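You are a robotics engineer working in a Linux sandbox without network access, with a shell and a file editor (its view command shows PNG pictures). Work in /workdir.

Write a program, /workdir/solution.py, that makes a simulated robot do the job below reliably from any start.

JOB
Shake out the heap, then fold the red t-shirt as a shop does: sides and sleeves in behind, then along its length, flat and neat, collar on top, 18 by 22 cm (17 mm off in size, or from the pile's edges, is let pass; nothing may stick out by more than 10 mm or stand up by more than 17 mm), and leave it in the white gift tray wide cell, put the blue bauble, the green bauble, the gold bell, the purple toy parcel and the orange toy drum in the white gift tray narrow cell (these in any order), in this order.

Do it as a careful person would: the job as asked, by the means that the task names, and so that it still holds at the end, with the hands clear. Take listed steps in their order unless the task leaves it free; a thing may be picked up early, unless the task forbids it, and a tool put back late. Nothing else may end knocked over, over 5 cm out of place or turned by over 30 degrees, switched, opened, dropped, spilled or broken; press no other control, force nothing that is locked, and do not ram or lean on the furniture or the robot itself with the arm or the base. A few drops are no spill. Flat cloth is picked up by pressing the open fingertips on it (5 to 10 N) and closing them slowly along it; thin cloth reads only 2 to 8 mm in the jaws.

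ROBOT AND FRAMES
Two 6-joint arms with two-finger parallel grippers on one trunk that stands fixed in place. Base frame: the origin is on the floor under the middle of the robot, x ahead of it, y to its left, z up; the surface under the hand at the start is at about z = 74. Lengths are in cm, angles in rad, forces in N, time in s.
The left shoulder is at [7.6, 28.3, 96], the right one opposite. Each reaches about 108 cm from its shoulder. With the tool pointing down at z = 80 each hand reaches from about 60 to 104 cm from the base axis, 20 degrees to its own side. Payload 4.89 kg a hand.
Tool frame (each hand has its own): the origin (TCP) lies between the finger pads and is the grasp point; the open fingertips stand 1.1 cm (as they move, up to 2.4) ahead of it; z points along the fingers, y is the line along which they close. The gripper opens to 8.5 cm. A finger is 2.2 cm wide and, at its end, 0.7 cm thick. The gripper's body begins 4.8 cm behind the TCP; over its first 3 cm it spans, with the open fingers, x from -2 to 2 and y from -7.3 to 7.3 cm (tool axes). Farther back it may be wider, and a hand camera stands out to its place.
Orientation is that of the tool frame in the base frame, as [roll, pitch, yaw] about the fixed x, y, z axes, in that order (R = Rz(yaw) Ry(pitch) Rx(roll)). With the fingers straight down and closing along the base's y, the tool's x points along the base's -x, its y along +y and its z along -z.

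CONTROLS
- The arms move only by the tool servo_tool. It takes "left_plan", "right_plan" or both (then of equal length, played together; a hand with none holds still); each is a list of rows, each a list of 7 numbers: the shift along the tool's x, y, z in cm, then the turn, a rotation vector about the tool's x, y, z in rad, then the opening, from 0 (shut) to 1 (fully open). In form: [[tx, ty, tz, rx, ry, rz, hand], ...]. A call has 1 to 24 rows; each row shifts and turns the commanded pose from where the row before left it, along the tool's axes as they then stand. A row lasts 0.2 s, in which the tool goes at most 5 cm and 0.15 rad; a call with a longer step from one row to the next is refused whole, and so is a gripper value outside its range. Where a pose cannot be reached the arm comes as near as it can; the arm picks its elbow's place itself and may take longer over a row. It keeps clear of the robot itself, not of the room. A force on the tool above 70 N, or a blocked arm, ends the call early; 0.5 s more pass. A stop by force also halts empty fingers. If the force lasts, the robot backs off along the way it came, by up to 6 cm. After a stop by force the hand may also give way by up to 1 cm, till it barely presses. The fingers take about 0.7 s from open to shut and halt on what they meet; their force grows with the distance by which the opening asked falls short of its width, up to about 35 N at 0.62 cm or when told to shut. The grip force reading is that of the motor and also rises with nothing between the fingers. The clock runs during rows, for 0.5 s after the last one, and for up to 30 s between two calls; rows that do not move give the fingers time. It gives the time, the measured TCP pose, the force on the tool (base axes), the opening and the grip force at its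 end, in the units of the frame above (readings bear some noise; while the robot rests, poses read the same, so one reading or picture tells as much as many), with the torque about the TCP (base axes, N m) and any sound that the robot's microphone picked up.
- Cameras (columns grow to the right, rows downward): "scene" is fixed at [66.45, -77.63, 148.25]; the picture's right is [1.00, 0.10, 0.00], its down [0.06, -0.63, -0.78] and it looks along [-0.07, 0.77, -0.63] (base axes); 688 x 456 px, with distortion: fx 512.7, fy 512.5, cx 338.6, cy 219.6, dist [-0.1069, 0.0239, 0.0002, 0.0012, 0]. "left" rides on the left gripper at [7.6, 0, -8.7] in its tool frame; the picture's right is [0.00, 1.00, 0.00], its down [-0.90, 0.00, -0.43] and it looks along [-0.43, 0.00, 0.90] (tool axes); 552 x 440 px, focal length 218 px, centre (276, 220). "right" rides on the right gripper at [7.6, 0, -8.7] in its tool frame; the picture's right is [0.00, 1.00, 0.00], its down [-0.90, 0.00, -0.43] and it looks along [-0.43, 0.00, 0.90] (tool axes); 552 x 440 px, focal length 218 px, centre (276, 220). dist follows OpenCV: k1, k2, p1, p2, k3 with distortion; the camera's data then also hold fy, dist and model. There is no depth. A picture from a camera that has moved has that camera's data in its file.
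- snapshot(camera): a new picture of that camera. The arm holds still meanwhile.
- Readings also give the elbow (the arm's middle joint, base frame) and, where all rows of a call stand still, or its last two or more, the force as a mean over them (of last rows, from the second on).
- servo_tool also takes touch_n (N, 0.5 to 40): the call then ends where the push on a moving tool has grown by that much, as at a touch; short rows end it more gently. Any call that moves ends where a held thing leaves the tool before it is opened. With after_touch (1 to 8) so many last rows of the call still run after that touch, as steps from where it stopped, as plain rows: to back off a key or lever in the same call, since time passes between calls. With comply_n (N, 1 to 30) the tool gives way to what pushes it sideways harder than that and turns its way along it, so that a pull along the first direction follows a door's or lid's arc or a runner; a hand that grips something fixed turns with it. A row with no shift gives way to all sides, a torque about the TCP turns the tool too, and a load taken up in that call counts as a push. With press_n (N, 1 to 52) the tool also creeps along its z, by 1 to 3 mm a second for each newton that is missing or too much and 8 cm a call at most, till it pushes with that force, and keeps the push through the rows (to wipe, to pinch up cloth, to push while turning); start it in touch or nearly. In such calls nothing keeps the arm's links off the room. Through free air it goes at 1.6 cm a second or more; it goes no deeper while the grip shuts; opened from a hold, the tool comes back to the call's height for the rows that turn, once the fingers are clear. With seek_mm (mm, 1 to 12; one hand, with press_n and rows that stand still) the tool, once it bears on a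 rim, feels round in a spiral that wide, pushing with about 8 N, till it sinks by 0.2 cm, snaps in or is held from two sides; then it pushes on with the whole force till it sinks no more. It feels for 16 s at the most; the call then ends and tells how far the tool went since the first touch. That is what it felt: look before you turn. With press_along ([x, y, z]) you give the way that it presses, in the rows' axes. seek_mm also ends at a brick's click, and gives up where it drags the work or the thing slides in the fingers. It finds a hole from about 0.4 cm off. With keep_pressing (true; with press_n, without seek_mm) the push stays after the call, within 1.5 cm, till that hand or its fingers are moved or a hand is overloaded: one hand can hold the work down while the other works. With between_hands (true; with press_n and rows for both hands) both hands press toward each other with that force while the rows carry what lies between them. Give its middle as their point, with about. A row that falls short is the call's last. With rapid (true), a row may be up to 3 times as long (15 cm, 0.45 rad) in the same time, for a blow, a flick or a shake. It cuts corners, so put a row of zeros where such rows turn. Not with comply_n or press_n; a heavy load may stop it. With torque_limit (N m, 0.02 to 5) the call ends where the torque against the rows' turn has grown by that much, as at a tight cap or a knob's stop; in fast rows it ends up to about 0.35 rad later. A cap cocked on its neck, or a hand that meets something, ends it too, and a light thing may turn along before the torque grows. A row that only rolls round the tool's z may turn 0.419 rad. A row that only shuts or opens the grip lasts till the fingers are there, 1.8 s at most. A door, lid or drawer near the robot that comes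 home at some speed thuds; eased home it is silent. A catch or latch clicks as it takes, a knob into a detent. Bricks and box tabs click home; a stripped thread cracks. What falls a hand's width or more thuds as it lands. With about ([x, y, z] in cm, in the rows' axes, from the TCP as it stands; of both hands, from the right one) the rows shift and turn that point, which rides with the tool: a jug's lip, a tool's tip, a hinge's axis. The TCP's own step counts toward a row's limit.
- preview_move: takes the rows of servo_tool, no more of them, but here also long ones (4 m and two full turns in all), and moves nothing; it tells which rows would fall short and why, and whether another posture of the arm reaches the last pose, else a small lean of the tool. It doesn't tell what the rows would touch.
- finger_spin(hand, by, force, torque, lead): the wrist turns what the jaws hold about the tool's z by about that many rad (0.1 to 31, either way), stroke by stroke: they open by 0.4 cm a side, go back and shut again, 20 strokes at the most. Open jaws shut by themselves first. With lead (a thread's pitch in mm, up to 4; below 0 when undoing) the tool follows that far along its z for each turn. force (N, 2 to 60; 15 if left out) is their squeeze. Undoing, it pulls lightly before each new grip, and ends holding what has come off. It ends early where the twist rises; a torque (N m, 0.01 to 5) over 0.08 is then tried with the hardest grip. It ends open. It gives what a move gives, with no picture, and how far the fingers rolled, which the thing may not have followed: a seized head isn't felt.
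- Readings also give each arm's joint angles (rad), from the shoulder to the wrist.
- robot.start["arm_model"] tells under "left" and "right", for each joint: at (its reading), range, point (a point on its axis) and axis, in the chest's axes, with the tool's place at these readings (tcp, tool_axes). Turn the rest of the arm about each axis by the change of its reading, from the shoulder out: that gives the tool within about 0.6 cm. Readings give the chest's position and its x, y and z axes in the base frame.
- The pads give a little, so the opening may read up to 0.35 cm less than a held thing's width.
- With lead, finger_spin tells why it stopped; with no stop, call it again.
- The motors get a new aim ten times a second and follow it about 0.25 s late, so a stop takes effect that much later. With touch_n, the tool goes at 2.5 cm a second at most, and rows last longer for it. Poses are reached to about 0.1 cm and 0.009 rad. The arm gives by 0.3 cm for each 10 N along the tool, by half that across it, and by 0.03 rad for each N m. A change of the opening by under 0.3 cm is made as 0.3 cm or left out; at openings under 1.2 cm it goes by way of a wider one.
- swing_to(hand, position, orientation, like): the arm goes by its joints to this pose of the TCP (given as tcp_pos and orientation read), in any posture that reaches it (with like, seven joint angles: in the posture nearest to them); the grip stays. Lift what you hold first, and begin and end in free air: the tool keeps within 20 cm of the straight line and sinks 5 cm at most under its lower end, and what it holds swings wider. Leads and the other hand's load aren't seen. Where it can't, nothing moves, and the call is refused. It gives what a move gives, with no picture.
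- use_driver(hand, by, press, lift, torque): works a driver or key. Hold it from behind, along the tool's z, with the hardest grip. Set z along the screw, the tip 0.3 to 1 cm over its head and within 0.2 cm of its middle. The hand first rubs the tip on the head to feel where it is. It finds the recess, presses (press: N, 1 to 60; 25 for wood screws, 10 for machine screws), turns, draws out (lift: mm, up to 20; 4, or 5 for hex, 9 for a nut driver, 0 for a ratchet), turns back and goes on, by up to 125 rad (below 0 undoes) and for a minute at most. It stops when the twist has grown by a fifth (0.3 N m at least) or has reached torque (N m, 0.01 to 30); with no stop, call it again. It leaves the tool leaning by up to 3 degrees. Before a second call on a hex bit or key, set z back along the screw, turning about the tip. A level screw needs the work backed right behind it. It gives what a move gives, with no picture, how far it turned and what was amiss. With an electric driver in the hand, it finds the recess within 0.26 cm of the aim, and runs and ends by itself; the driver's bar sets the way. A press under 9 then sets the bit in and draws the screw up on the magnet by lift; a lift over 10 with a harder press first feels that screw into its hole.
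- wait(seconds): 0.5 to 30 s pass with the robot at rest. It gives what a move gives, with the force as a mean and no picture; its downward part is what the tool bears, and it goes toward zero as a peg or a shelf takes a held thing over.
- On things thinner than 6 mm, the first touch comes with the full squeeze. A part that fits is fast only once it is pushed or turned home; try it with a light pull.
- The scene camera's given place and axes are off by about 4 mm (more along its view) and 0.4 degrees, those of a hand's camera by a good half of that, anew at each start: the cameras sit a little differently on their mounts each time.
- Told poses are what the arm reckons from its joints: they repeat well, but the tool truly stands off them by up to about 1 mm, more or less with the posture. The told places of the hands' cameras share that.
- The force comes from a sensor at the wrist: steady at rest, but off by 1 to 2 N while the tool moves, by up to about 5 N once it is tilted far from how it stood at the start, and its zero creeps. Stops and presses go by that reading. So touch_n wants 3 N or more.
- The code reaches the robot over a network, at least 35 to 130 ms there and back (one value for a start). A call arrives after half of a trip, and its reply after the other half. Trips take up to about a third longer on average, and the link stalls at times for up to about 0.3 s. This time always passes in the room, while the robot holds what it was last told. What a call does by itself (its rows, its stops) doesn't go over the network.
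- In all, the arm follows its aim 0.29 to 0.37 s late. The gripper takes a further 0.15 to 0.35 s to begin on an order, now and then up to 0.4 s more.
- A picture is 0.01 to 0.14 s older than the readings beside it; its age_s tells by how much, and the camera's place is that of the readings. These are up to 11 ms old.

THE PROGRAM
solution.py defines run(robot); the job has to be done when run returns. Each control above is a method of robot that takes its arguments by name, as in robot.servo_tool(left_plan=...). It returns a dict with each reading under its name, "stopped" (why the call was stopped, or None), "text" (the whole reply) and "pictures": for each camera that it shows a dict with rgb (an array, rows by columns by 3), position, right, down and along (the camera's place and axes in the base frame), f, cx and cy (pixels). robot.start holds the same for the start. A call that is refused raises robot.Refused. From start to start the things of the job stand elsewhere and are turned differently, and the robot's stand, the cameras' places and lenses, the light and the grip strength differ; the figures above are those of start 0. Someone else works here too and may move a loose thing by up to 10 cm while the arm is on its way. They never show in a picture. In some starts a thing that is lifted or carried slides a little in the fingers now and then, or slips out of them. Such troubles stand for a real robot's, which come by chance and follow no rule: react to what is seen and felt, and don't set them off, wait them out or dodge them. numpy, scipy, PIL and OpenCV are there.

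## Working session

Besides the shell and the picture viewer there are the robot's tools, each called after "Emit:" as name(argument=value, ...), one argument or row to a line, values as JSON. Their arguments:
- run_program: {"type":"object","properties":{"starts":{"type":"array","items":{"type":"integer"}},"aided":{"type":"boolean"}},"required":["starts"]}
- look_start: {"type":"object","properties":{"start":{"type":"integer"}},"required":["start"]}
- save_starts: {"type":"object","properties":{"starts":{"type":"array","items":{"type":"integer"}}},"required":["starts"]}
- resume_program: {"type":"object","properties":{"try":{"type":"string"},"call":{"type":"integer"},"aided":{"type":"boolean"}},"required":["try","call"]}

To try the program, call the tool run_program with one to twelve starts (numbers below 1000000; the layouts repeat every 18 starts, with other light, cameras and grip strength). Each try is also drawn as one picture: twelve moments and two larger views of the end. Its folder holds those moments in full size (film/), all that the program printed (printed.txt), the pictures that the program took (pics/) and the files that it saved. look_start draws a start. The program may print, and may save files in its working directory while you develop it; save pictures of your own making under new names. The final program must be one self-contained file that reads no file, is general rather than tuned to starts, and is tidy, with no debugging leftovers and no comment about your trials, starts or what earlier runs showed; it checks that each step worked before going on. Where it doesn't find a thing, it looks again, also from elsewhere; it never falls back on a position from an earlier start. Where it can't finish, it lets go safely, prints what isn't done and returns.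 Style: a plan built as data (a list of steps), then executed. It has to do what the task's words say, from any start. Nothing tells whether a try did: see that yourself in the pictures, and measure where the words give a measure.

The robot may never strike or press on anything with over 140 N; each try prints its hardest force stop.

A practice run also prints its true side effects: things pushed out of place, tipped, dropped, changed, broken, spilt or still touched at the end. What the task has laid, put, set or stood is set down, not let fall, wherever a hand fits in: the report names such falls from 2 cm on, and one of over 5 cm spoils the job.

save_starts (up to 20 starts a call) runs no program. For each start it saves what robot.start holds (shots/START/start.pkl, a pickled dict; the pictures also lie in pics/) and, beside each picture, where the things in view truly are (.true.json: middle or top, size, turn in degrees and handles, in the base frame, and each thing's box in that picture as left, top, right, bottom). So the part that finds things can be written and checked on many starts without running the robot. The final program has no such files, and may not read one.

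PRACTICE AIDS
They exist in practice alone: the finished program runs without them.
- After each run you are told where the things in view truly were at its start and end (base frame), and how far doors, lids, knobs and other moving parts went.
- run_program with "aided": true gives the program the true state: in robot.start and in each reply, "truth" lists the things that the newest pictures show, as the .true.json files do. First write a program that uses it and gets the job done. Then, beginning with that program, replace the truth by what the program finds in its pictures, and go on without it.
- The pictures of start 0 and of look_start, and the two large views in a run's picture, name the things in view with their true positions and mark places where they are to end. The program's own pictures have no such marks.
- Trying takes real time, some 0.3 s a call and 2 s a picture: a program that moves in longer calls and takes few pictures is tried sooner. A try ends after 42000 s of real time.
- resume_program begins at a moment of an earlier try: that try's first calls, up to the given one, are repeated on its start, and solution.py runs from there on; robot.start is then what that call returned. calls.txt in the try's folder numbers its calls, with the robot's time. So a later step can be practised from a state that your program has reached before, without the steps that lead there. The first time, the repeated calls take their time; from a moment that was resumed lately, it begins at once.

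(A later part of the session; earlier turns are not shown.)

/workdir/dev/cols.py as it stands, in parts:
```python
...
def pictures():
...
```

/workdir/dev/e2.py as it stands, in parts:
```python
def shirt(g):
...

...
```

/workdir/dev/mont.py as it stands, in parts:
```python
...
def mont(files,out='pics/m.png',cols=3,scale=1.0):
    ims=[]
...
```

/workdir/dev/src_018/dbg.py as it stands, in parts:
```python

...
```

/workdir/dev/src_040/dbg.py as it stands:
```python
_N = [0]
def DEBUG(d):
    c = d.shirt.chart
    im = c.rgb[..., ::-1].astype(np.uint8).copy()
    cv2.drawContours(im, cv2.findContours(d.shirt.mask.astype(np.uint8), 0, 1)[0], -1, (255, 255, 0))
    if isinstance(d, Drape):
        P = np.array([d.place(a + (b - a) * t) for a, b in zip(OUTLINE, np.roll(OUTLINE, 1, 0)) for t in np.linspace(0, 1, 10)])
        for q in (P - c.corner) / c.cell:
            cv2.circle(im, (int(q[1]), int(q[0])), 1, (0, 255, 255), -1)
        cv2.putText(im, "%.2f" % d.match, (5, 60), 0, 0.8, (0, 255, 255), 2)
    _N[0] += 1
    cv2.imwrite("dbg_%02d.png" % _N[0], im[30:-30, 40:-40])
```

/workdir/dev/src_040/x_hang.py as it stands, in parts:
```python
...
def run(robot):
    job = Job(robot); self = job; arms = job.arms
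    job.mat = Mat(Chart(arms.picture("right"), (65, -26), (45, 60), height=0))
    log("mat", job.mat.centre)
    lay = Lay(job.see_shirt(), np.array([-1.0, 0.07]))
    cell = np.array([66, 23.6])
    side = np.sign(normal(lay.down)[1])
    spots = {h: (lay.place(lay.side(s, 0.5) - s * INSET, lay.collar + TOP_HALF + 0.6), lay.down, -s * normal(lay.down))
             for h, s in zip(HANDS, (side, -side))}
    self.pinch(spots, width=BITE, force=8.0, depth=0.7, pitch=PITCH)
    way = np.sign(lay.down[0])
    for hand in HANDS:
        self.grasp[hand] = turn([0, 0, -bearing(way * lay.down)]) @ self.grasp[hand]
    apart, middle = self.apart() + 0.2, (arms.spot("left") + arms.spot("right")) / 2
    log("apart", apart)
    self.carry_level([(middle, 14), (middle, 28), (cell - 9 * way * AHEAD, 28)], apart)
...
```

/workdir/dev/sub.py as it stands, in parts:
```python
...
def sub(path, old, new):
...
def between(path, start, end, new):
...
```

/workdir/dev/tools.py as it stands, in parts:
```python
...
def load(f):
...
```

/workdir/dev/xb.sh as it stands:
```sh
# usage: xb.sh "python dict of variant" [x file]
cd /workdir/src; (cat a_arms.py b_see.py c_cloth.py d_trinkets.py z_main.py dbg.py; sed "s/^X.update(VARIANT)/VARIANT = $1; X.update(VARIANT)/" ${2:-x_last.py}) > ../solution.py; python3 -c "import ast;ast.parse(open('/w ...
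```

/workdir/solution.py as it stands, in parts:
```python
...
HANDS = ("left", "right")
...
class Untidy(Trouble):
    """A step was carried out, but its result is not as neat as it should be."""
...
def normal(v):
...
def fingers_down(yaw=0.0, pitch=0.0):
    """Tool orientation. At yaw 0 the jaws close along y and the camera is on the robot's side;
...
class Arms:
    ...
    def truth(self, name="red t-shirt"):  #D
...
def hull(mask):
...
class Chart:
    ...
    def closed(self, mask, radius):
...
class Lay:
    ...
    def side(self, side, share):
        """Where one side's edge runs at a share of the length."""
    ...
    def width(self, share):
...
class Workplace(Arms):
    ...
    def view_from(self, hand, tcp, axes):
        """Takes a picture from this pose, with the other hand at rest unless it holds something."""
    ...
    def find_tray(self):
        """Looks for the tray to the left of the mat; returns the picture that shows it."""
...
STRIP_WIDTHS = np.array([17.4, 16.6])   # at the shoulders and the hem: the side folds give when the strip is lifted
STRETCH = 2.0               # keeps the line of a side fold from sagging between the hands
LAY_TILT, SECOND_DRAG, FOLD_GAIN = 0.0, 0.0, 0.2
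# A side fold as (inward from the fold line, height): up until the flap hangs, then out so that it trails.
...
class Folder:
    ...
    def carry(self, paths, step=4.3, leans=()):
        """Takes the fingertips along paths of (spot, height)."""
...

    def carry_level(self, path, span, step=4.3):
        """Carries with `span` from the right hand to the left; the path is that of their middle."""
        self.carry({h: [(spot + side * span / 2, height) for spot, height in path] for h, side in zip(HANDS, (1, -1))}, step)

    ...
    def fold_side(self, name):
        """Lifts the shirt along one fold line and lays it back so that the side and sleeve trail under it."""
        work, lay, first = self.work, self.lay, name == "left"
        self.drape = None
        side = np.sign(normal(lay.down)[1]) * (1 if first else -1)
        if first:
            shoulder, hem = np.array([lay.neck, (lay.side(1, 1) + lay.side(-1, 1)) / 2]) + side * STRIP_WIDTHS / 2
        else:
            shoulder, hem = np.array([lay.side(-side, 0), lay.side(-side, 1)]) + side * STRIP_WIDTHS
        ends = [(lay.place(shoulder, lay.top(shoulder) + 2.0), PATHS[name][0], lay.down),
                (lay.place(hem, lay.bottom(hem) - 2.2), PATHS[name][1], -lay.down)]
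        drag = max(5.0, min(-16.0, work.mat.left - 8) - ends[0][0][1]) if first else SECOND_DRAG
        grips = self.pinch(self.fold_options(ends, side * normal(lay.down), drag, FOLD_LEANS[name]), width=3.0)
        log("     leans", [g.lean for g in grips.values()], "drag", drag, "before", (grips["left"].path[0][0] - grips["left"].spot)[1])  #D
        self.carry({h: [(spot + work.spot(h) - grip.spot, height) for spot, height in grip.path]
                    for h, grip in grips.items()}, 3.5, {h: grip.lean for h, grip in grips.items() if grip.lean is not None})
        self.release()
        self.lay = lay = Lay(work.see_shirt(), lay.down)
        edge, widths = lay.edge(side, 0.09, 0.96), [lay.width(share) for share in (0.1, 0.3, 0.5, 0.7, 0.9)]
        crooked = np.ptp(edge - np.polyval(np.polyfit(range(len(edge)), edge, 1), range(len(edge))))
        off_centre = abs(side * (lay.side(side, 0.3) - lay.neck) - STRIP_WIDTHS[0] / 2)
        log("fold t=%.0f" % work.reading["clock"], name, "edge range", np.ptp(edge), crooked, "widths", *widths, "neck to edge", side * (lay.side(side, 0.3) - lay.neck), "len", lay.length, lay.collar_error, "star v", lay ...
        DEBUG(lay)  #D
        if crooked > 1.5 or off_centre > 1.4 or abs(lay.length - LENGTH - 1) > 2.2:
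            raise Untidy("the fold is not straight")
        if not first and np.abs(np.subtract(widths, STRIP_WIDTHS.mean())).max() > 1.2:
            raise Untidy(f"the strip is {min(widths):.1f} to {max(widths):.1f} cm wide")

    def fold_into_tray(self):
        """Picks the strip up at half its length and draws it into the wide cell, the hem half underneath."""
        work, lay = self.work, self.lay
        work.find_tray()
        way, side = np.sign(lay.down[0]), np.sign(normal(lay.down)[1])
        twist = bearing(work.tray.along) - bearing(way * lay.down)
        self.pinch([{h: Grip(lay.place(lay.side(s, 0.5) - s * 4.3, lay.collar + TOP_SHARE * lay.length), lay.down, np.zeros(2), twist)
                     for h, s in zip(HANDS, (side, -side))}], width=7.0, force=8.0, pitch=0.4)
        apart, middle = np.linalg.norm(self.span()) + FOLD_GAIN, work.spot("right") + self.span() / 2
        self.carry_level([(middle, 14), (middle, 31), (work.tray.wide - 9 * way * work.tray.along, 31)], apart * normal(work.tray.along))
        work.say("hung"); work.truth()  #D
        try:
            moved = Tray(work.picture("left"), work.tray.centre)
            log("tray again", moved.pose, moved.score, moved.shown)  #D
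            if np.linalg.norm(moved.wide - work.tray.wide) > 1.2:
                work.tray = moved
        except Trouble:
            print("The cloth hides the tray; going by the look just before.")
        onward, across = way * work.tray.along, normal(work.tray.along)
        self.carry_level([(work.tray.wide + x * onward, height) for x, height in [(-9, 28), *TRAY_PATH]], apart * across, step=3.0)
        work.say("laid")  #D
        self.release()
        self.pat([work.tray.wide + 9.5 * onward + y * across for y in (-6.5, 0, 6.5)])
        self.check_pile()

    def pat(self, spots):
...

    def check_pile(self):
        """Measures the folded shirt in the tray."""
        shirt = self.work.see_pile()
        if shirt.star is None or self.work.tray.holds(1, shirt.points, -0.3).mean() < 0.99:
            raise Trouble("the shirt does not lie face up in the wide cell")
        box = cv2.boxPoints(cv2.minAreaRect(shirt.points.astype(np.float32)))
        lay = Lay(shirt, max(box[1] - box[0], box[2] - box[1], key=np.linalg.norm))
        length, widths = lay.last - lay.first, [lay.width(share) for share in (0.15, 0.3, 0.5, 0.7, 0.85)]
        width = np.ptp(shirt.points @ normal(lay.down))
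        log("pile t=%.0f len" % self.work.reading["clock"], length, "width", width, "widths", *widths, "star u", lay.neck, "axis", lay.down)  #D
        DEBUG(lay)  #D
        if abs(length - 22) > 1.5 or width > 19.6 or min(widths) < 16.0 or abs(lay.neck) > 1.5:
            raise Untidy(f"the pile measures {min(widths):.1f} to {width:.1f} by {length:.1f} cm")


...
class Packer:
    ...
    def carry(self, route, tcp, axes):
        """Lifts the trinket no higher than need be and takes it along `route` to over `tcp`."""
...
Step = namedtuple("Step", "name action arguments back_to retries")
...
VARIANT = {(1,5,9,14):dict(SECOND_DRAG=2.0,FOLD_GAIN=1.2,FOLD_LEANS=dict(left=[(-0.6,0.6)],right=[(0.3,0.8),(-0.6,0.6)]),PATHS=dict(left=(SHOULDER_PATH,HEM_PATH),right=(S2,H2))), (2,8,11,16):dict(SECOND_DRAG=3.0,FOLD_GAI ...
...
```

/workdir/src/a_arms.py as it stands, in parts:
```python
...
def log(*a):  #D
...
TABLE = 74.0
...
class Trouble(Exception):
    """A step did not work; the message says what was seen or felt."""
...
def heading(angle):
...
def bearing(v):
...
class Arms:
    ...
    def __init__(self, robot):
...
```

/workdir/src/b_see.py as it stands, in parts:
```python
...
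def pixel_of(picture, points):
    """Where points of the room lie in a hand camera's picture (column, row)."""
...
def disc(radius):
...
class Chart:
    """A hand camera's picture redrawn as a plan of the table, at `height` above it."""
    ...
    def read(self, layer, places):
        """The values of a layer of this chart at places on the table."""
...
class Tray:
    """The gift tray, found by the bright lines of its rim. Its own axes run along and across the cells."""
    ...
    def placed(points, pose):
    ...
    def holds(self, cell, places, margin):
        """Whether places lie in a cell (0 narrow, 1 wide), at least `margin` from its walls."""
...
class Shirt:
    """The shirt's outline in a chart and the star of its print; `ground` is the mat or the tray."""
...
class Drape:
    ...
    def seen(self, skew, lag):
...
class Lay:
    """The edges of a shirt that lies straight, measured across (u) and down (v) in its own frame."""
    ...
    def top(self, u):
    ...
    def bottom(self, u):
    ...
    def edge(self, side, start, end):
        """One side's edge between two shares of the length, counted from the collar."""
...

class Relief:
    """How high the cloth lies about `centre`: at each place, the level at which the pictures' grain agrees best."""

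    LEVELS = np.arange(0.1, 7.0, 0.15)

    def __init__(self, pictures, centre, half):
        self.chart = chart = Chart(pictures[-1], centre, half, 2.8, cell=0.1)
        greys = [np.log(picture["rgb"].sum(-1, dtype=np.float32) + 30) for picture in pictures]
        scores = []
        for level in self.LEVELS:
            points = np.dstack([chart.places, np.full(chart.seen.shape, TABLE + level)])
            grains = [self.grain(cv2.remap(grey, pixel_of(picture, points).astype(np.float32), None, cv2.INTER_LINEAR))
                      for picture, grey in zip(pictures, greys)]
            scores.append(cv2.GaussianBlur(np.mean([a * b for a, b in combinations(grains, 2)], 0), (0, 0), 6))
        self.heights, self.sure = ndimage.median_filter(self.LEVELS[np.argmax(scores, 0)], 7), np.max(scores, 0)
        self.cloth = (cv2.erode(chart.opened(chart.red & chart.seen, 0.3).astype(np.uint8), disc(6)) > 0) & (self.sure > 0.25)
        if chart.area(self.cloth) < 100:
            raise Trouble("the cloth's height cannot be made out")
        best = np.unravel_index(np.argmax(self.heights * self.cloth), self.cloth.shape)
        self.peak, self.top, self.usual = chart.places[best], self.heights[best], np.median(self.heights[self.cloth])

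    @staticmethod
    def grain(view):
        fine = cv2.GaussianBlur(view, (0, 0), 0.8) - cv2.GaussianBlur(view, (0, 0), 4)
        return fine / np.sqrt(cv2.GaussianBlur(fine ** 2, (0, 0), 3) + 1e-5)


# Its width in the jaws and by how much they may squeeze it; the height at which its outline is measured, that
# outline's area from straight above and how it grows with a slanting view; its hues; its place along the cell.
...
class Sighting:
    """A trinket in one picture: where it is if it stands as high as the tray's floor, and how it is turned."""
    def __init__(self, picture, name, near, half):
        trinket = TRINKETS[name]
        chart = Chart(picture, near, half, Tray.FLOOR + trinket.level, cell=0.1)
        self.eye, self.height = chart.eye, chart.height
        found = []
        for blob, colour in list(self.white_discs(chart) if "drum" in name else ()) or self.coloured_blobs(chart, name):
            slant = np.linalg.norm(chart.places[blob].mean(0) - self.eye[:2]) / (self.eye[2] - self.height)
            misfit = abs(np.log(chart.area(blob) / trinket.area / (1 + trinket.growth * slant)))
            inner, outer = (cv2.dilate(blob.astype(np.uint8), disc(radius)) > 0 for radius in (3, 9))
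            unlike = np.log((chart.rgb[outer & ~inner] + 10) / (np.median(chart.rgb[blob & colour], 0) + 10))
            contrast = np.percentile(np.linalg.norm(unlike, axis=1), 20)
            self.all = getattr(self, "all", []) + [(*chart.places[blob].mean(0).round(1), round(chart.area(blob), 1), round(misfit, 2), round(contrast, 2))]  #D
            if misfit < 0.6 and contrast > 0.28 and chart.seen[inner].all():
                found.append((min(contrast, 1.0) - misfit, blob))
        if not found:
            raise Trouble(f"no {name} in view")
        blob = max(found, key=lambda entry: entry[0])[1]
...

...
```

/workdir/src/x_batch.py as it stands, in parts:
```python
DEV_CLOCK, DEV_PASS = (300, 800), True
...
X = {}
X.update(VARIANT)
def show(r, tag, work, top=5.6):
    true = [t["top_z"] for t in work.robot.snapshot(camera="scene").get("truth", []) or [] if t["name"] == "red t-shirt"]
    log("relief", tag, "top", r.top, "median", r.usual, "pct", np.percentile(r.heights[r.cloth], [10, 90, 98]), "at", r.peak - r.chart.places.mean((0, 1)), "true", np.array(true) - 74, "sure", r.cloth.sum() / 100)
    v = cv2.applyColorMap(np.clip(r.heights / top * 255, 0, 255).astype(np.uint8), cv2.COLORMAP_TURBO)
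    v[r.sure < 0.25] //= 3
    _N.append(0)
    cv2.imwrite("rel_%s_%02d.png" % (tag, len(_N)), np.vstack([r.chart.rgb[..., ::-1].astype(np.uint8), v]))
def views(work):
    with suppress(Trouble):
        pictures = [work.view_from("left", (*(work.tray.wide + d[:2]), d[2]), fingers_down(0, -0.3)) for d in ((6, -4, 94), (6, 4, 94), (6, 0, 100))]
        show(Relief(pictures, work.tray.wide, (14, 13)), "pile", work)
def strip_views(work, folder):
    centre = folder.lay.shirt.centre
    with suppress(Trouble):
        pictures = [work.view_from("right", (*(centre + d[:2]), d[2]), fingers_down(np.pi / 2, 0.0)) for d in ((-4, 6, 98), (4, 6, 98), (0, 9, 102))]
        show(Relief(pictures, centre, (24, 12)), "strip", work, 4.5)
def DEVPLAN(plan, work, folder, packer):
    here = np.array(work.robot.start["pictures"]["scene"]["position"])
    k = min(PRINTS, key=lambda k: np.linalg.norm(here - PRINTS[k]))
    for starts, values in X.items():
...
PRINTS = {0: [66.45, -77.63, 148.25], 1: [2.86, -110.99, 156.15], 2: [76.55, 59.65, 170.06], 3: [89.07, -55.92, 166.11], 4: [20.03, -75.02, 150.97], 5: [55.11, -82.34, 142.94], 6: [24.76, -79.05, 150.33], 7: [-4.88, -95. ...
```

```bash
cd /workdir && grep -nE "^(look|pick|TROUBLE|     crossed)" runs/041_start14/log.txt | cut -c1-260 | head -20; sed -n 1,40p dev/drum.py; ls runs/041_start14/pics | grep right | tail -32 | tr '\n' ' '
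```

```text
38:TROUBLE t=182 fold the right side in the strip is 17.6 to 18.6 cm wide
49:TROUBLE t=244 fold it into the wide cell the pile measures 18.5 to 21.0 by 21.7 cm
51:look t=257 (4, -10) tray [61.09, 15.33, -0.0] 0.6800000071525574 {'green': [39.9, 7.3]}
52:look t=259 (-6, 5) tray [61.09, 15.33, -0.0] 0.6800000071525574 {'blue': [40.4, 13.3], 'gold': [41.5, 19.0], 'green': [39.9, 7.3], 'purple': [41.2, 24.9]}
53:     crossed [41.52, 25.31] [41.29, 25.4] rise 0.33 areas 10.6 10.84
54:pick purple toy parcel [41.52, 25.31] 0.4 yaw 1 closing 1.59 pitch 0 slot [71.19, 3.4]
58:look t=286 (4, -10) tray [60.99, 15.33, -0.0] 0.7400000095367432 {'green': [39.9, 7.4], 'purple': [71.5, 3.6]}
59:look t=290 (4, -10) tray [61.09, 15.33, -0.0] 0.7099999785423279 {'green': [40.0, 7.3], 'purple': [71.5, 3.6]}
60:look t=292 (-6, 5) tray [61.09, 15.33, -0.0] 0.7099999785423279 {'blue': [40.4, 13.3], 'gold': [41.5, 19.0], 'green': [40.0, 7.3], 'purple': [71.5, 3.6]}
61:look t=294 (-6, 17) tray [61.09, 15.33, -0.0] 0.7099999785423279 {'blue': [40.4, 13.3], 'gold': [41.5, 19.0], 'green': [40.0, 7.3], 'orange': [42.1, 31.2], 'purple': [71.5, 3.6]}
62:TROUBLE t=296 pack the orange toy drum no orange toy drum in view
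63:look t=301 (4, -10) tray [60.99, 15.28, -0.0] 0.6600000262260437 {'green': [39.9, 7.3], 'purple': [71.5, 3.6]}
64:look t=303 (-6, 5) tray [60.99, 15.28, -0.0] 0.6600000262260437 {'blue': [40.4, 13.4], 'gold': [41.5, 19.1], 'green': [39.9, 7.3], 'purple': [71.5, 3.6]}
65:look t=305 (-6, 17) tray [60.99, 15.28, -0.0] 0.6600000262260437 {'blue': [40.4, 13.4], 'gold': [41.5, 19.1], 'green': [39.9, 7.3], 'orange': [42.1, 31.2], 'purple': [71.5, 3.6]}
66:     crossed [41.96, 31.13] [42.11, 31.21] rise -0.25 areas 6.79 7.06
67:pick orange toy drum [41.96, 31.13] 0.4 yaw -9 closing 1.57 pitch 0 slot [50.89, 3.35]
71:look t=329 (4, -10) tray [61.09, 15.28, -0.0] 0.6600000262260437 {'green': [39.9, 7.4], 'orange': [51.3, 3.4], 'purple': [71.5, 3.6]}
72:look t=334 (4, -10) tray [60.99, 15.28, -0.0] 0.699999988079071 {'green': [39.9, 7.4], 'orange': [51.3, 3.4], 'purple': [71.5, 3.5]}
73:look t=336 (-6, 5) tray [60.99, 15.28, -0.0] 0.699999988079071 {'blue': [40.4, 13.3], 'gold': [41.5, 19.1], 'green': [39.9, 7.4], 'orange': [51.3, 3.4], 'purple': [71.5, 3.5]}
74:     crossed [41.04, 18.78] [41.46, 19.06] rise -0.79 areas 7.25 8.78
import sys,glob; sys.path.insert(0,'/workdir/dev')
from cols import *
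import os; os.chdir('/tmp')
exec(open('/workdir/src/a_arms.py').read()+open('/workdir/src/b_see.py').read())
for f in sys.argv[1:]:
    c=load('/workdir/'+f)
    for near,half in (((32,27.5),(9,9)),(c['position'][:2]+(0,7.6),(28,19))):
        G=Sighting.__new__(Sighting)
        try: G.__init__(c,"orange toy drum",np.array(near),half); s=G.spot
        except Trouble: s=None
        print(f[-14:],half,s,[tuple(map(float,a)) for a in getattr(G,'all',[])],[tuple(map(float,a)) for a in getattr(G,'rnd',[])][:6])
    ch=Chart(c,(32,27.5),(9,9),3.0,0.1); print('   head',ch.rgb[90,90],'table',ch.rgb[55,90],'card',ch.rgb[90,60], 'p99.8',np.percentile(ch.rgb.min(-1)*ch.seen,99.8))
241_right.json 241_right.png 254_right.json 254_right.png 257_right.json 257_right.png 261_right.json 261_right.png 264_right.json 264_right.png 267_right.json 267_right.png 270_right.json 270_right.png 273_right.json 273_right.png 287_right.json 287_right.png 290_right.json 290_right.png 293_right.json 293_right.png 296_right.json 296_right.png 310_right.json 310_right.png 313_right.json 313_right.png 316_right.json 316_right.png 319_right.json 319_right.png 
```

```bash
cd /workdir && python3 - <<'E'
import sys,glob,json; sys.path.insert(0,'/workdir/dev')
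from cols import *
from mont import mont
import os; os.chdir('/tmp')
exec(open('/workdir/src/a_arms.py').read()+open('/workdir/src/b_see.py').read())
fs=[f for f in sorted(glob.glob('/workdir/runs/041_start14/pics/*right.png')) if 165<int(f.split('/')[-1][:3])<200]
ims=[]
for f in fs:
    c=load(f)
    if c['position'][2]>97: continue
    G=Sighting.__new__(Sighting)
    try: G.__init__(c,"orange toy drum",np.array((42.1,31.2)),(9,9)); s=G.spot
    except Trouble: s=None
    print(f[-14:],np.round(c['position'],1),s,[tuple(map(float,a)) for a in getattr(G,'all',[])][:7],[tuple(map(float,a)) for a in getattr(G,'rnd',[])][:7])
    ims+= [c['rgb'][...,::-1].copy(), cv2.resize(Chart(c,(42.1,31.2),(9,9),3.0,0.1).rgb[...,::-1].astype(np.uint8),(440,440))]
os.chdir('/workdir'); mont(ims[-6:],cols=2,scale=0.8)
E
```

```text
/191_right.png [54.3 26.1 95.5] None [(42.1, 31.2, 7.2, 0.03, 0.2800000011920929), (42.1, 31.2, 7.7, 0.1, 0.2800000011920929)] [(42.1, 31.2, 0.92, 0.99), (40.4, 35.6, 0.8464, 0.69), (42.1, 31.2, 0.8464, 0.96), (46.9, 35.0, 0.8464, 0.85)]
```

View /workdir/pics/m.png

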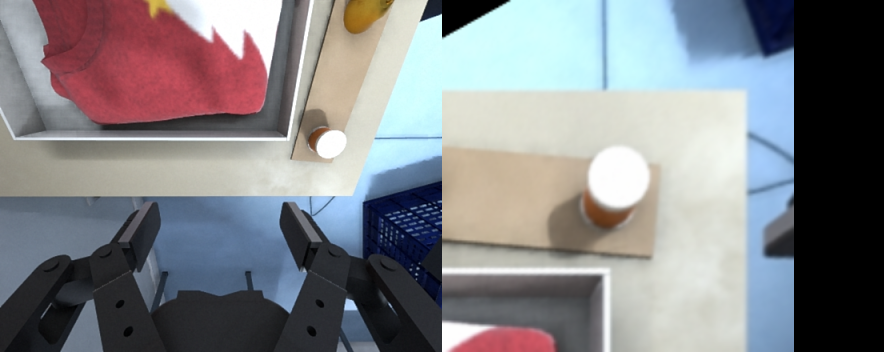

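```bash
cd /workdir && ls runs/041_start14 && ls runs/041_start14/pics | grep -c true; cat > dev/drum2.py <<'E'
import sys,glob,json,re; sys.path.insert(0,'/workdir/dev')
from cols import *
import os; os.chdir('/tmp')
exec(open('/workdir/src/a_arms.py').read()+open('/workdir/src/b_see.py').read())
good=[];bad=[];miss=0
for d in sorted(sum([glob.glob('/workdir/runs/'+g) for g in sys.argv[1:]],[])):
    L=open(d+'/log.txt').read()
    m=re.search(r'pick orange toy drum (\[.*?\]).*slot (\[.*?\])',L)
    if not m: continue
    P=np.array([eval(m[1]),eval(m[2])])
    fs=sorted(glob.glob(d+'/pics/*.png')); last=max(i for i,f in enumerate(fs) if 'left' in f)
    for f in fs[last:]:
        if 'right' not in f: continue
        c=load(f)
        if c['position'][2]>108: continue
        G=Sighting.__new__(Sighting)
        try: G.__init__(c,"orange toy drum",c['position'][:2]+(0,7.6),(28,19))
        except Trouble: pass
        for a in getattr(G,'all',[]):
            (good if np.linalg.norm(P-a[:2],axis=1).min()<1.5 else bad).append((f[14:],*map(lambda v:round(float(v),2),a)))
best={}
for g in good: best[g[0]]=max(best.get(g[0],0),g[5])
print(len(best),'pictures with the drum; lowest contrasts',sorted(best.values())[:14])
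print('false',len(bad)); [print(b) for b in sorted([b for b in bad if b[4]<0.6],key=lambda b:-b[5])[:14]]
E
python3 dev/drum2.py '041_*'
```

```text
calls.txt
dbg_01.png
dbg_02.png
dbg_03.png
dbg_04.png
dbg_05.png
dbg_06.png
film
film.png
log.txt
pics
printed.txt
rel_pile_03.png
rel_strip_02.png
solution.py
0
188 pictures with the drum; lowest contrasts [0.28, 0.39, 0.43, 0.46, 0.56, 0.57, 0.57, 0.57, 0.59, 0.59, 0.59, 0.59, 0.6, 0.6]
false 2
('041_start14/pics/191_right.png', 46.9, 35.1, 4.7, 0.4, 0.05)
('041_start16/pics/209_right.png', 20.8, 17.2, 7.0, 0.0, 0.03)
```

```bash
cd /workdir && cat dev/sub.py && cat dev/cols.py | head -20 && cp -r src dev/src_041 && cat > dev/rim.py <<'E'
import sys,glob,json,re; sys.path.insert(0,'/workdir/dev')
from cols import *
import os; os.chdir('/tmp')
exec(open('/workdir/src/a_arms.py').read()+open('/workdir/src/b_see.py').read())
for d in sorted(glob.glob('/workdir/runs/041_*'),key=lambda d:int(d.split('start')[1])):
    L=open(d+'/log.txt').read()
    fs=sorted(glob.glob(d+'/pics/*left.png'))
    P=[load(f) for f in fs[-4:]]
    pose=eval(re.findall(r'\ntray (\[.*?\])',L)[-1])
    tray=Tray(P[0],np.array(pose[:2]))
    true=float(re.search(r'relief pile.*true \[(.*?)\]',L)[1])
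    r=Relief(P[1:],tray.wide,(16,14))
    out=[]
    for w in (1,2):
        rim=tray.placed(np.linspace((-10,Tray.WALLS[w]),(10,Tray.WALLS[w]),40),tray.pose)
        out.append(np.median(r.chart.read(r.heights,rim)))
    print(d[-7:],'rim',np.round(out,2),'pct',np.percentile(r.heights[r.cloth],[50,98,99.5]).round(2),'true',true,'err',round(np.percentile(r.heights[r.cloth],98)-true,2), 'cal', round(np.percentile(r.heights[r.cloth],98)-np.mean(out)+4-true,2))
E
python3 dev/rim.py
```

```text
A,B,C,D,Z=['/workdir/src/'+n for n in ('a_arms.py','b_see.py','c_cloth.py','d_trinkets.py','z_main.py')]
def sub(path, old, new):
    s=open(path).read()
    assert s.count(old)==1, (path, old, s.count(old))
    open(path,'w').write(s.replace(old,new))
def between(path, start, end, new):
    s=open(path).read()
    assert s.count(start)==1,(start,s.count(start))
    a=s.index(start); b=s.index(end,a) if end else len(s)
    open(path,'w').write(s[:a]+new+s[b:])
import sys,glob,json; sys.path.insert(0,'/workdir/dev')
from tools import *
from T import T
names=['green bauble','blue bauble','gold bell','purple toy parcel','orange toy drum']
def truth(s):
    d={}
    for f in glob.glob(f'/workdir/shots/{s%18}/pics/*.true.json'):
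        for t in json.load(open(f))['things']: d[t['name']]=t
    return d
def pictures():
    for f in sorted(glob.glob('/workdir/shots/*/pics/000_[lr]*.png')): yield int(f.split('/')[-3]),f
    for d in sorted(glob.glob('/workdir/runs/018_start*')):
        s=int(d.split('start')[-1]); fs=sorted(glob.glob(d+'/pics/*left.png'))
        yield s,fs[1]
        if s in (0,1,3,12,13,14): yield s,fs[-1]
if __name__=='__main__':
    S={}
    for s,f in pictures():
        c=load(f); tr=truth(s); hsv=cv2.cvtColor(cv2.GaussianBlur(c['rgb'].astype(np.float32)/255,(0,0),0.7),cv2.COLOR_RGB2HSV)
        P={n:np.array(tr[n]['centre']) for n in names if n in tr}
_start0 rim [4.11 4.15] pct [3.1  4.15 4.15] true 4.0 err 0.15 cal 0.02
_start1 rim [3.94 4.15] pct [2.8  3.55 3.7 ] true 3.7 err -0.15 cal -0.2
_start2 rim [4.41 4.41] pct [3.25 4.15 5.2 ] true 4.0 err 0.15 cal -0.26
_start3 rim [4.11 4.  ] pct [2.8  3.7  3.85] true 3.8 err -0.1 cal -0.16
_start5 rim [4.75 4.92] pct [3.7  5.05 5.2 ] true 4.3 err 0.75 cal -0.09
_start7 rim [4.56 4.6 ] pct [3.7  4.6  4.75] true 4.1 err 0.5 cal -0.08
_start8 rim [4. 4.] pct [3.25 4.45 4.6 ] true 4.6 err -0.15 cal -0.15
_start9 rim [3.85 3.96] pct [3.4 4.6 4.6] true 4.8 err -0.2 cal -0.11
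start11 rim [4.15 4.45] pct [3.1  4.15 4.3 ] true 3.9 err 0.25 cal -0.05
start12 rim [3.55 3.7 ] pct [2.65 3.25 3.4 ] true 3.8 err -0.55 cal -0.17
start14 rim [3.1 3.4] pct [2.2  2.65 2.65] true 3.5 err -0.85 cal -0.1
start16 rim [3.94 3.85] pct [3.55 4.6  4.6 ] true 4.8 err -0.2 cal -0.09
```

```bash
cd /workdir && python3 - <<'E'
import sys; sys.path.insert(0,'dev')
from sub import *
between(B,'class Relief:','# Its width in the jaws','''class Pile:
    """The folded shirt in the wide cell, from three pictures; the last one is taken from straight above."""

    LEVELS = np.arange(0.8, 7.5, 0.15)

    def __init__(self, pictures, tray):
        chart = Chart(pictures[-1], tray.wide, (17, 15), 2.2, cell=0.1)
        self.shirt = shirt = Shirt(chart, tray)
        if shirt.star is None or tray.holds(1, shirt.points, -0.6).mean() < 0.99:
            raise Trouble("the shirt does not lie face up in the wide cell")
        heights, sure = self.relief(pictures, chart)
        rim = tray.placed(np.linspace(np.c_[(-10, -10), tray.WALLS[1:]], np.c_[(10, 10), tray.WALLS[1:]]), tray.pose)
        heights += tray.RIM - tray.FLOOR - np.median(chart.read(heights, rim), 0).mean()
        cloth = cv2.erode((shirt.mask & chart.red).astype(np.uint8), disc(6)) > 0
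        usual, self.height = np.percentile(heights[cloth & (sure >= np.percentile(sure[cloth], 5))], (50, 98.5))
        self.bulge = self.height - usual
        self.heights, self.sure = heights, sure  #D
        self.lay = lay = min((Lay(shirt, heading(bearing(tray.along) + skew)) for skew in np.arange(-0.15, 0.16, 0.015)),
                             key=lambda lay: lay.edge(1, 0.1, 0.85).std() + lay.edge(-1, 0.15, 0.9).std())
        left, right = lay.edge(1, 0, 1), -lay.edge(-1, 0, 1)
        across = np.linspace(-np.median(right), np.median(left), 60)
        ends = [np.percentile(edge, (50, 100)) for edge in (-lay.top(across), lay.bottom(across))]
        self.length, self.width = lay.last - lay.first, left.max() + right.max()
        self.usual_width = np.median(left) + np.median(right)
        self.jut = max(left.max() - np.median(left), right.max() - np.median(right), *(np.ptp(end) for end in ends))
        self.juts = np.array([left.max() - np.median(left), right.max() - np.median(right), *(np.ptp(end) for end in ends)])  #D

    def relief(self, pictures, chart):
        """At each place, the level at which the pictures' grain agrees best, and how well it does."""
        greys = [np.log(picture["rgb"].sum(-1, dtype=np.float32) + 30) for picture in pictures]
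        scores = []
        for level in self.LEVELS:
            points = np.dstack([chart.places, np.full(chart.seen.shape, TABLE + level)])
            grains = [self.grain(cv2.remap(grey, pixel_of(picture, points).astype(np.float32), None, cv2.INTER_LINEAR))
                      for picture, grey in zip(pictures, greys)]
            scores.append(cv2.GaussianBlur(np.mean([a * b for a, b in combinations(grains, 2)], 0), (0, 0), 6))
        return ndimage.median_filter(self.LEVELS[np.argmax(scores, 0)], 7), np.max(scores, 0)

    @staticmethod
    def grain(view):
        fine = cv2.GaussianBlur(view, (0, 0), 0.8) - cv2.GaussianBlur(view, (0, 0), 4)
        return fine / np.sqrt(cv2.GaussianBlur(fine ** 2, (0, 0), 3) + 1e-5)


''')
sub(B,'if misfit < 0.6 and contrast > 0.28 and','if misfit < 0.6 and contrast > (0.15 if "drum" in name else 0.28) and')
E
cat > dev/pile2.py <<'E'
import sys,glob,json,re; sys.path.insert(0,'/workdir/dev')
from cols import *
from mont import mont
import os,time; os.chdir('/tmp')
exec(open('/workdir/src/a_arms.py').read()+open('/workdir/src/b_see.py').read())
ims=[]
for d in sorted(glob.glob('/workdir/runs/041_*'),key=lambda d:int(d.split('start')[1])):
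    L=open(d+'/log.txt').read()
    fs=sorted(glob.glob(d+'/pics/*left.png'))
    P=[load(f) for f in fs[-4:]]
    pose=eval(re.findall(r'\ntray (\[.*?\])',L)[-1])
    tray=Tray(P[0],np.array(pose[:2]))
    true=float(re.search(r'relief pile.*true \[(.*?)\]',L)[1])
    t=time.time(); p=Pile(P[1:],tray)
    print(d[-7:],'len %.1f w %.1f usual %.1f h %.2f (%.1f) bulge %.2f'%(p.length,p.width,p.usual_width,p.height,true-0.4,p.bulge),p.juts.round(1),'neck %.1f skew %.2f t %.1f'%(p.lay.neck,bearing(p.lay.down),time.time()-t))
    im=p.shirt.chart.rgb[...,::-1].astype(np.uint8).copy()
    cv2.drawContours(im, cv2.findContours(p.shirt.mask.astype(np.uint8), 0, 1)[0], -1, (255, 255, 0))
    ims.append(cv2.putText(im[20:-20,20:-20].copy(),d[-2:],(5,15),0,0.6,(0,255,255),2))
os.chdir('/workdir'); mont(ims,cols=6)
E
python3 dev/pile2.py
```

```text
_start0 len 21.7 w 19.2 usual 18.2 h 3.52 (3.6) bulge 1.05 [0.7 0.3 0.4 0.7] neck -1.1 skew -0.00 t 0.7
_start1 len 21.8 w 19.9 usual 18.0 h 3.17 (3.3) bulge 0.90 [0.6 1.3 0.4 0.6] neck -0.2 skew -0.06 t 0.6
_start2 len 22.3 w 20.7 usual 18.6 h 3.45 (3.6) bulge 1.05 [0.4 1.7 0.3 1.2] neck 0.6 skew 0.01 t 0.6
_start3 len 23.1 w 21.5 usual 20.1 h 3.30 (3.4) bulge 0.90 [0.3 1.2 1.8 1.3] neck 1.2 skew 0.07 t 0.6
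_start5 len 22.9 w 22.9 usual 20.9 h 3.83 (3.9) bulge 1.50 [0.5 1.5 1.1 0.7] neck 2.0 skew 0.04 t 0.6
_start7 len 22.3 w 17.9 usual 17.0 h 3.67 (3.7) bulge 1.05 [0.4 0.5 0.6 0.4] neck 0.2 skew 0.03 t 0.6
_start8 len 21.6 w 20.2 usual 18.7 h 4.01 (4.2) bulge 1.20 [0.5 1.  0.2 0.8] neck -0.9 skew 0.06 t 0.6
_start9 len 22.2 w 19.5 usual 17.9 h 4.27 (4.4) bulge 1.20 [1.  0.6 0.6 1.2] neck -0.3 skew -0.06 t 0.6
start11 len 22.1 w 20.4 usual 18.4 h 3.60 (3.5) bulge 1.20 [0.6 1.5 0.7 0.4] neck 1.1 skew 0.00 t 0.6
start12 len 22.4 w 18.9 usual 16.8 h 3.17 (3.4) bulge 0.45 [0.5 1.6 0.9 0.6] neck 0.2 skew 0.02 t 0.5
start14 len 21.8 w 20.9 usual 19.2 h 2.92 (3.1) bulge 0.30 [0.5 1.2 0.6 1.1] neck 0.2 skew 0.05 t 0.5
start16 len 22.1 w 18.2 usual 16.8 h 4.20 (4.4) bulge 1.05 [0.7 0.7 0.5 0.7] neck -0.8 skew -0.02 t 0.5
```

View /workdir/pics/m.png

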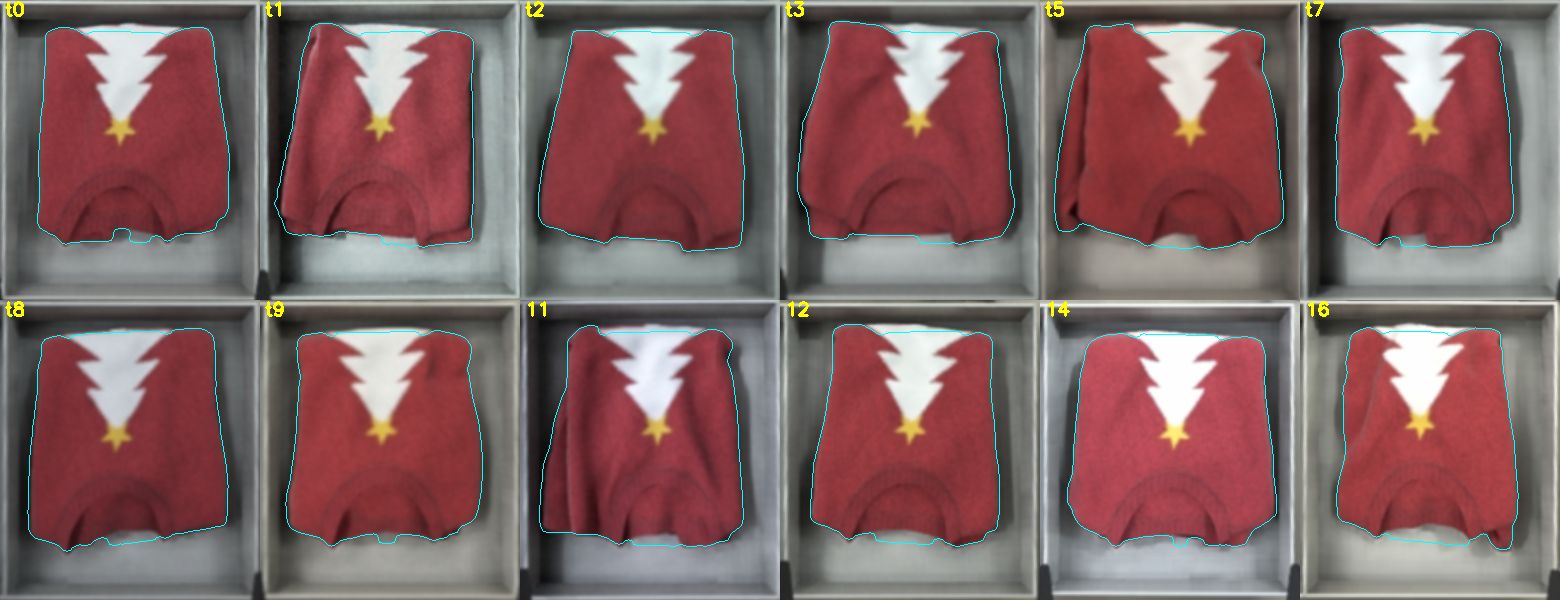

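```bash
cd /workdir && python3 - <<'E'
import sys; sys.path.insert(0,'dev')
from sub import *
between(B,'    def __init__(self, pictures, tray):','    def relief(self','''    def __init__(self, pictures, tray, down):
        chart = Chart(pictures[-1], tray.wide, (17, 15), 2.2, cell=0.1)
        self.shirt = shirt = Shirt(chart, tray)
        if shirt.star is None or tray.holds(1, shirt.points, -0.6).mean() < 0.99:
            raise Trouble("the shirt does not lie face up in the wide cell")
        red, away = chart.closed(chart.red & shirt.mask, 0.2), chart.places - shirt.star
        shirt.mask = ndimage.binary_fill_holes(red | hull(red) & (away @ down > 0) & (abs(away @ normal(down)) < 6))

        heights, sure = self.relief(pictures, chart)
        rims = tray.placed(np.linspace(np.c_[(-10, -10), tray.WALLS[1:]], np.c_[(10, 10), tray.WALLS[1:]]), tray.pose)
        heights += tray.RIM - tray.FLOOR - np.median(chart.read(heights, rims), 0).mean()
        cloth = cv2.erode(red.astype(np.uint8), disc(6)) > 0
        usual, self.height = np.percentile(heights[cloth & (sure >= np.percentile(sure[cloth], 5))], (50, 98.5))
        self.bulge = self.height - usual
        self.heights, self.sure = heights, sure  #D

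        lay = Lay(shirt, down)
        middles = lay.edge(1, 0.1, 0.8) / 2 + lay.edge(-1, 0.1, 0.8) / 2
        self.lay = lay = Lay(shirt, down + np.polyfit(lay.STEP * np.arange(len(middles)), middles, 1)[0] * normal(down))
        across = np.linspace(lay.side(-1, 0.5), lay.side(1, 0.5), 80)
        edges = [lay.edge(1, 0, 1), -lay.edge(-1, 0, 1), -lay.top(across), lay.bottom(across)]
        usual, most = np.array([np.percentile(edge, (60, 100)) for edge in edges]).T
        self.width, self.length, self.usual_width = most[:2].sum(), most[2:].sum(), usual[:2].sum()
        self.jut = (most - usual).max()
        self.juts = most - usual  #D

''')
between(C,'    def check_pile(self):',None,'''    def check_pile(self, down):
        """Measures the folded shirt in the tray."""
        work = self.work
        work.find_tray()
        pile = Pile([work.view_from("left", (*(work.tray.wide + (6, y)), z), fingers_down(0, -0.3))
                     for y, z in ((-4, 94), (4, 94), (0, 100))], work.tray, down)
        work.truth()  #D
        log("pile t=%.0f len" % work.reading["clock"], pile.length, "width", pile.width, "usual", pile.usual_width, "widths", *[pile.lay.width(share) for share in (0.15, 0.3, 0.5, 0.7, 0.85)], "height", pile.height, "bulge", pile.bulge, "juts", pile.juts, "star u", pile.lay.neck, "axis", pile.lay.down)  #D
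        DEBUG(pile)  #D
        if abs(pile.length - 22) > 1.4 or pile.width > 19.6 or pile.usual_width < 16.5:
            raise Untidy(f"the pile measures {pile.usual_width:.1f} to {pile.width:.1f} by {pile.length:.1f} cm")
        if pile.jut > 1.0:
            raise Untidy(f"something sticks out by {pile.jut:.1f} cm")
        if pile.bulge > 1.5 or pile.height > 3.9:
            raise Untidy(f"the pile is {pile.height:.1f} cm high with a bulge of {pile.bulge:.1f} cm")
''')
sub(C,'        self.check_pile()\n','        self.check_pile(onward)\n')
sub(C,'LAY_TILT, SECOND_DRAG, FOLD_GAIN = 0.0, 0.0, 0.2','LAY_TILT, SECOND_DRAG, FOLD_GAIN, INSET, LAND_STEP, ROLL = 0.5, 0.0, 0.2, 4.3, 3.0, 0.0')
sub(C,'lay.side(s, 0.5) - s * 4.3','lay.side(s, 0.5) - s * INSET')
sub(C,'force=8.0, pitch=0.4)','force=8.0, pitch=0.4 if INSET < 5 else 0.5)')
sub(C,'''    def carry_level(self, path, span, step=4.3):
        """Carries with `span` from the right hand to the left; the path is that of their middle."""
        self.carry({h: [(spot + side * span / 2, height) for spot, height in path] for h, side in zip(HANDS, (1, -1))}, step)''','''    def carry_level(self, path, span, step=4.3, leans=()):
        """Carries with `span` from the right hand to the left; the path is that of their middle."""
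        self.carry({h: [(spot + side * span / 2, height) for spot, height in path] for h, side in zip(HANDS, (1, -1))}, step, leans)''')
sub(C,'31)], apart * normal(work.tray.along))','31)], apart * normal(work.tray.along), leans={"left": -ROLL, "right": ROLL})')
sub(C,'apart * across, step=3.0)','apart * across, step=LAND_STEP, leans={"left": -ROLL, "right": ROLL})')
sub(C,'+ side * STRIP_WIDTHS / 2\n','+ side * (STRIP_WIDTHS / 2 + 0.3)\n')
s=open('src/dbg.py').read()
s=s.replace('''    if isinstance(d, Drape):''','''    if isinstance(d, Pile):
        v = cv2.applyColorMap(np.clip(d.heights / 5.2 * 255, 0, 255).astype(np.uint8), cv2.COLORMAP_TURBO)
        v[~d.shirt.mask] //= 4
        _N[0] += 1
        cv2.imwrite("pile_%02d.png" % _N[0], np.vstack([im[25:-35, 25:-25], v[25:-35, 25:-25]]))
        return
    if isinstance(d, Drape):''')
open('src/dbg.py','w').write(s)
prints=[l for l in open('src/x_batch.py') if l.startswith('PRINTS')][0]
open('src/x_cycles.py','w').write('''DEV_CLOCK, DEV_PASS = (900, 1200), True
'''+prints+'''X = {}
X.update(VARIANT)
PB = [np.roll([1, 1, -1, 1, 1, 1, -1, -1, -1, 1, -1], i) for i in range(11)] + [-np.ones(11, int)]
def settings(k, cycle):
    i = X["starts"].index(k)
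    row = (PB[i], -PB[i], np.roll(PB[(5 * i + 3) % 12], 4))[cycle]
    pick = lambda column, low, high: high if row[column] > 0 else low
    values = dict(STRIP_WIDTHS=np.array([pick(0, 16.6, 17.2), pick(1, 16.4, 17.2)]), LAND_STEP=pick(2, 2.0, 4.5), FOLD_GAIN=pick(3, -0.4, 0.4),
                  SECOND_DRAG=pick(4, 0.0, 1.5), ROLL=pick(5, 0.0, 0.35), INSET=(3.2, 4.3, 5.3)[(i + cycle) % 3])
    globals().update(values)
    log("X", k, cycle, {n: np.round(v, 2).tolist() for n, v in values.items()})
def DEVPLAN(plan, work, folder, packer):
    here = np.array(work.robot.start["pictures"]["scene"]["position"])
    k = min(PRINTS, key=lambda k: np.linalg.norm(here - PRINTS[k]))
    steps = plan[:1]
    for cycle in range(3):
        steps += [Step("set%d" % cycle, settings, (k, cycle), "", 0)]
        steps += [s._replace(name=s.name + str(cycle), back_to=s.back_to + str(cycle)) for s in plan[1:6]]
    return steps
''')
E
sed -i 's/Pile(P\[1:\],tray)/Pile(P[1:],tray,-tray.along)/' dev/pile2.py && python3 dev/pile2.py && bash dev/xb.sh "dict(starts=[0,3,4,6,7,10,12,13,14,15,16,17])" x_cycles.py && python3 - <<'E'
import os; os.chdir('/tmp')
exec(open('/workdir/solution.py').read())
log=lambda *a: R.append(a[3])
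R=[]
for k in X['starts']:
    for c in range(3): settings(k,c)
M=np.array([[*r['STRIP_WIDTHS'],*[r[n] for n in list(r)[1:]]] for r in R]); print(np.corrcoef(M.T).round(2))
E
```

```text
_start0 len 21.6 w 19.3 usual 18.6 h 3.52 (3.6) bulge 1.05 [0.3 0.4 0.7 0. ] neck 1.1 skew -3.13 t 0.5
_start1 len 21.8 w 20.0 usual 18.5 h 3.17 (3.3) bulge 0.90 [1.  0.5 0.5 0.2] neck 0.3 skew 3.06 t 0.4
_start2 len 22.3 w 20.6 usual 19.5 h 3.45 (3.6) bulge 1.05 [0.7 0.4 0.7 0.3] neck -0.5 skew 3.09 t 0.4
_start3 len 22.2 w 21.7 usual 20.3 h 3.30 (3.4) bulge 0.90 [0.7 0.7 0.8 0.4] neck -1.0 skew 3.13 t 0.4
_start5 len 22.5 w 23.0 usual 21.6 h 3.83 (3.9) bulge 1.50 [0.7 0.7 1.1 0.3] neck -1.9 skew 3.13 t 0.4
_start7 len 22.1 w 17.8 usual 17.4 h 3.67 (3.7) bulge 1.05 [0.1 0.3 0.4 0.2] neck -0.2 skew -3.13 t 0.4
_start8 len 22.2 w 20.1 usual 19.0 h 4.01 (4.2) bulge 1.20 [0.4 0.7 1.4 0.3] neck 0.9 skew -3.13 t 0.4
_start9 len 21.8 w 19.6 usual 18.4 h 4.27 (4.4) bulge 1.20 [0.7 0.5 1.1 0.2] neck 0.3 skew 3.11 t 0.4
start11 len 22.1 w 20.5 usual 18.8 h 3.60 (3.5) bulge 1.20 [0.7 1.  0.7 0.3] neck -1.0 skew 3.08 t 0.4
start12 len 21.8 w 18.9 usual 17.5 h 3.17 (3.4) bulge 0.45 [0.7 0.7 0.9 0.1] neck -0.2 skew 3.10 t 0.4
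start14 len 21.4 w 20.9 usual 19.5 h 2.92 (3.1) bulge 0.30 [0.8 0.6 0.9 0.2] neck -0.2 skew -3.14 t 0.4
start16 len 22.5 w 18.2 usual 16.8 h 4.20 (4.4) bulge 1.05 [0.9 0.5 2.  0.1] neck 0.8 skew -3.12 t 0.4
[[ 1.    0.    0.   -0.    0.    0.    0.14]
 [ 0.    1.    0.   -0.    0.    0.   -0.27]
 [ 0.    0.    1.   -0.    0.    0.    0.07]
 [-0.   -0.   -0.    1.    0.    0.    0.06]
 [ 0.    0.    0.    0.    1.   -0.   -0.41]
 [ 0.    0.    0.    0.   -0.    1.    0.14]
 [ 0.14 -0.27  0.07  0.06 -0.41  0.14  1.  ]]
```

```bash
cd /workdir && python3 - <<'E'
import numpy as np,sys
sys.path.insert(0,'dev')
from sub import *
PB = [np.roll([1, 1, -1, 1, 1, 1, -1, -1, -1, 1, -1], i) for i in range(11)] + [-np.ones(11, int)]
M=np.array([(PB[i], -PB[i], np.roll(PB[(5 * i + 3) % 12], 4))[c][:6] for i in range(12) for c in range(3)])
rng=np.random.default_rng(0); best=None
for _ in range(20000):
    a=np.concatenate([rng.permutation(3) for _ in range(12)])
    e=np.abs(M.T@(a-1)).sum()+np.abs(M.T@((a==1)-1/3)).sum()
    if best is None or e<best[0]: best=(e,a)
print(best)
sub('/workdir/src/x_cycles.py','[(i + cycle) % 3]','[%s[3 * i + cycle]]'%best[1].tolist())
E
bash dev/xb.sh "dict(starts=[0,3,4,6,7,10,12,13,14,15,16,17])" x_cycles.py && python3 -m pyflakes solution.py 2>/dev/null | head; grep -n "Relief" solution.py
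```

```text
(np.float64(8.0), array([1, 0, 2, 2, 1, 0, 1, 0, 2, 0, 2, 1, 1, 2, 0, 1, 2, 0, 2, 1, 0, 0,
       2, 1, 1, 0, 2, 1, 0, 2, 0, 1, 2, 2, 0, 1]))
```

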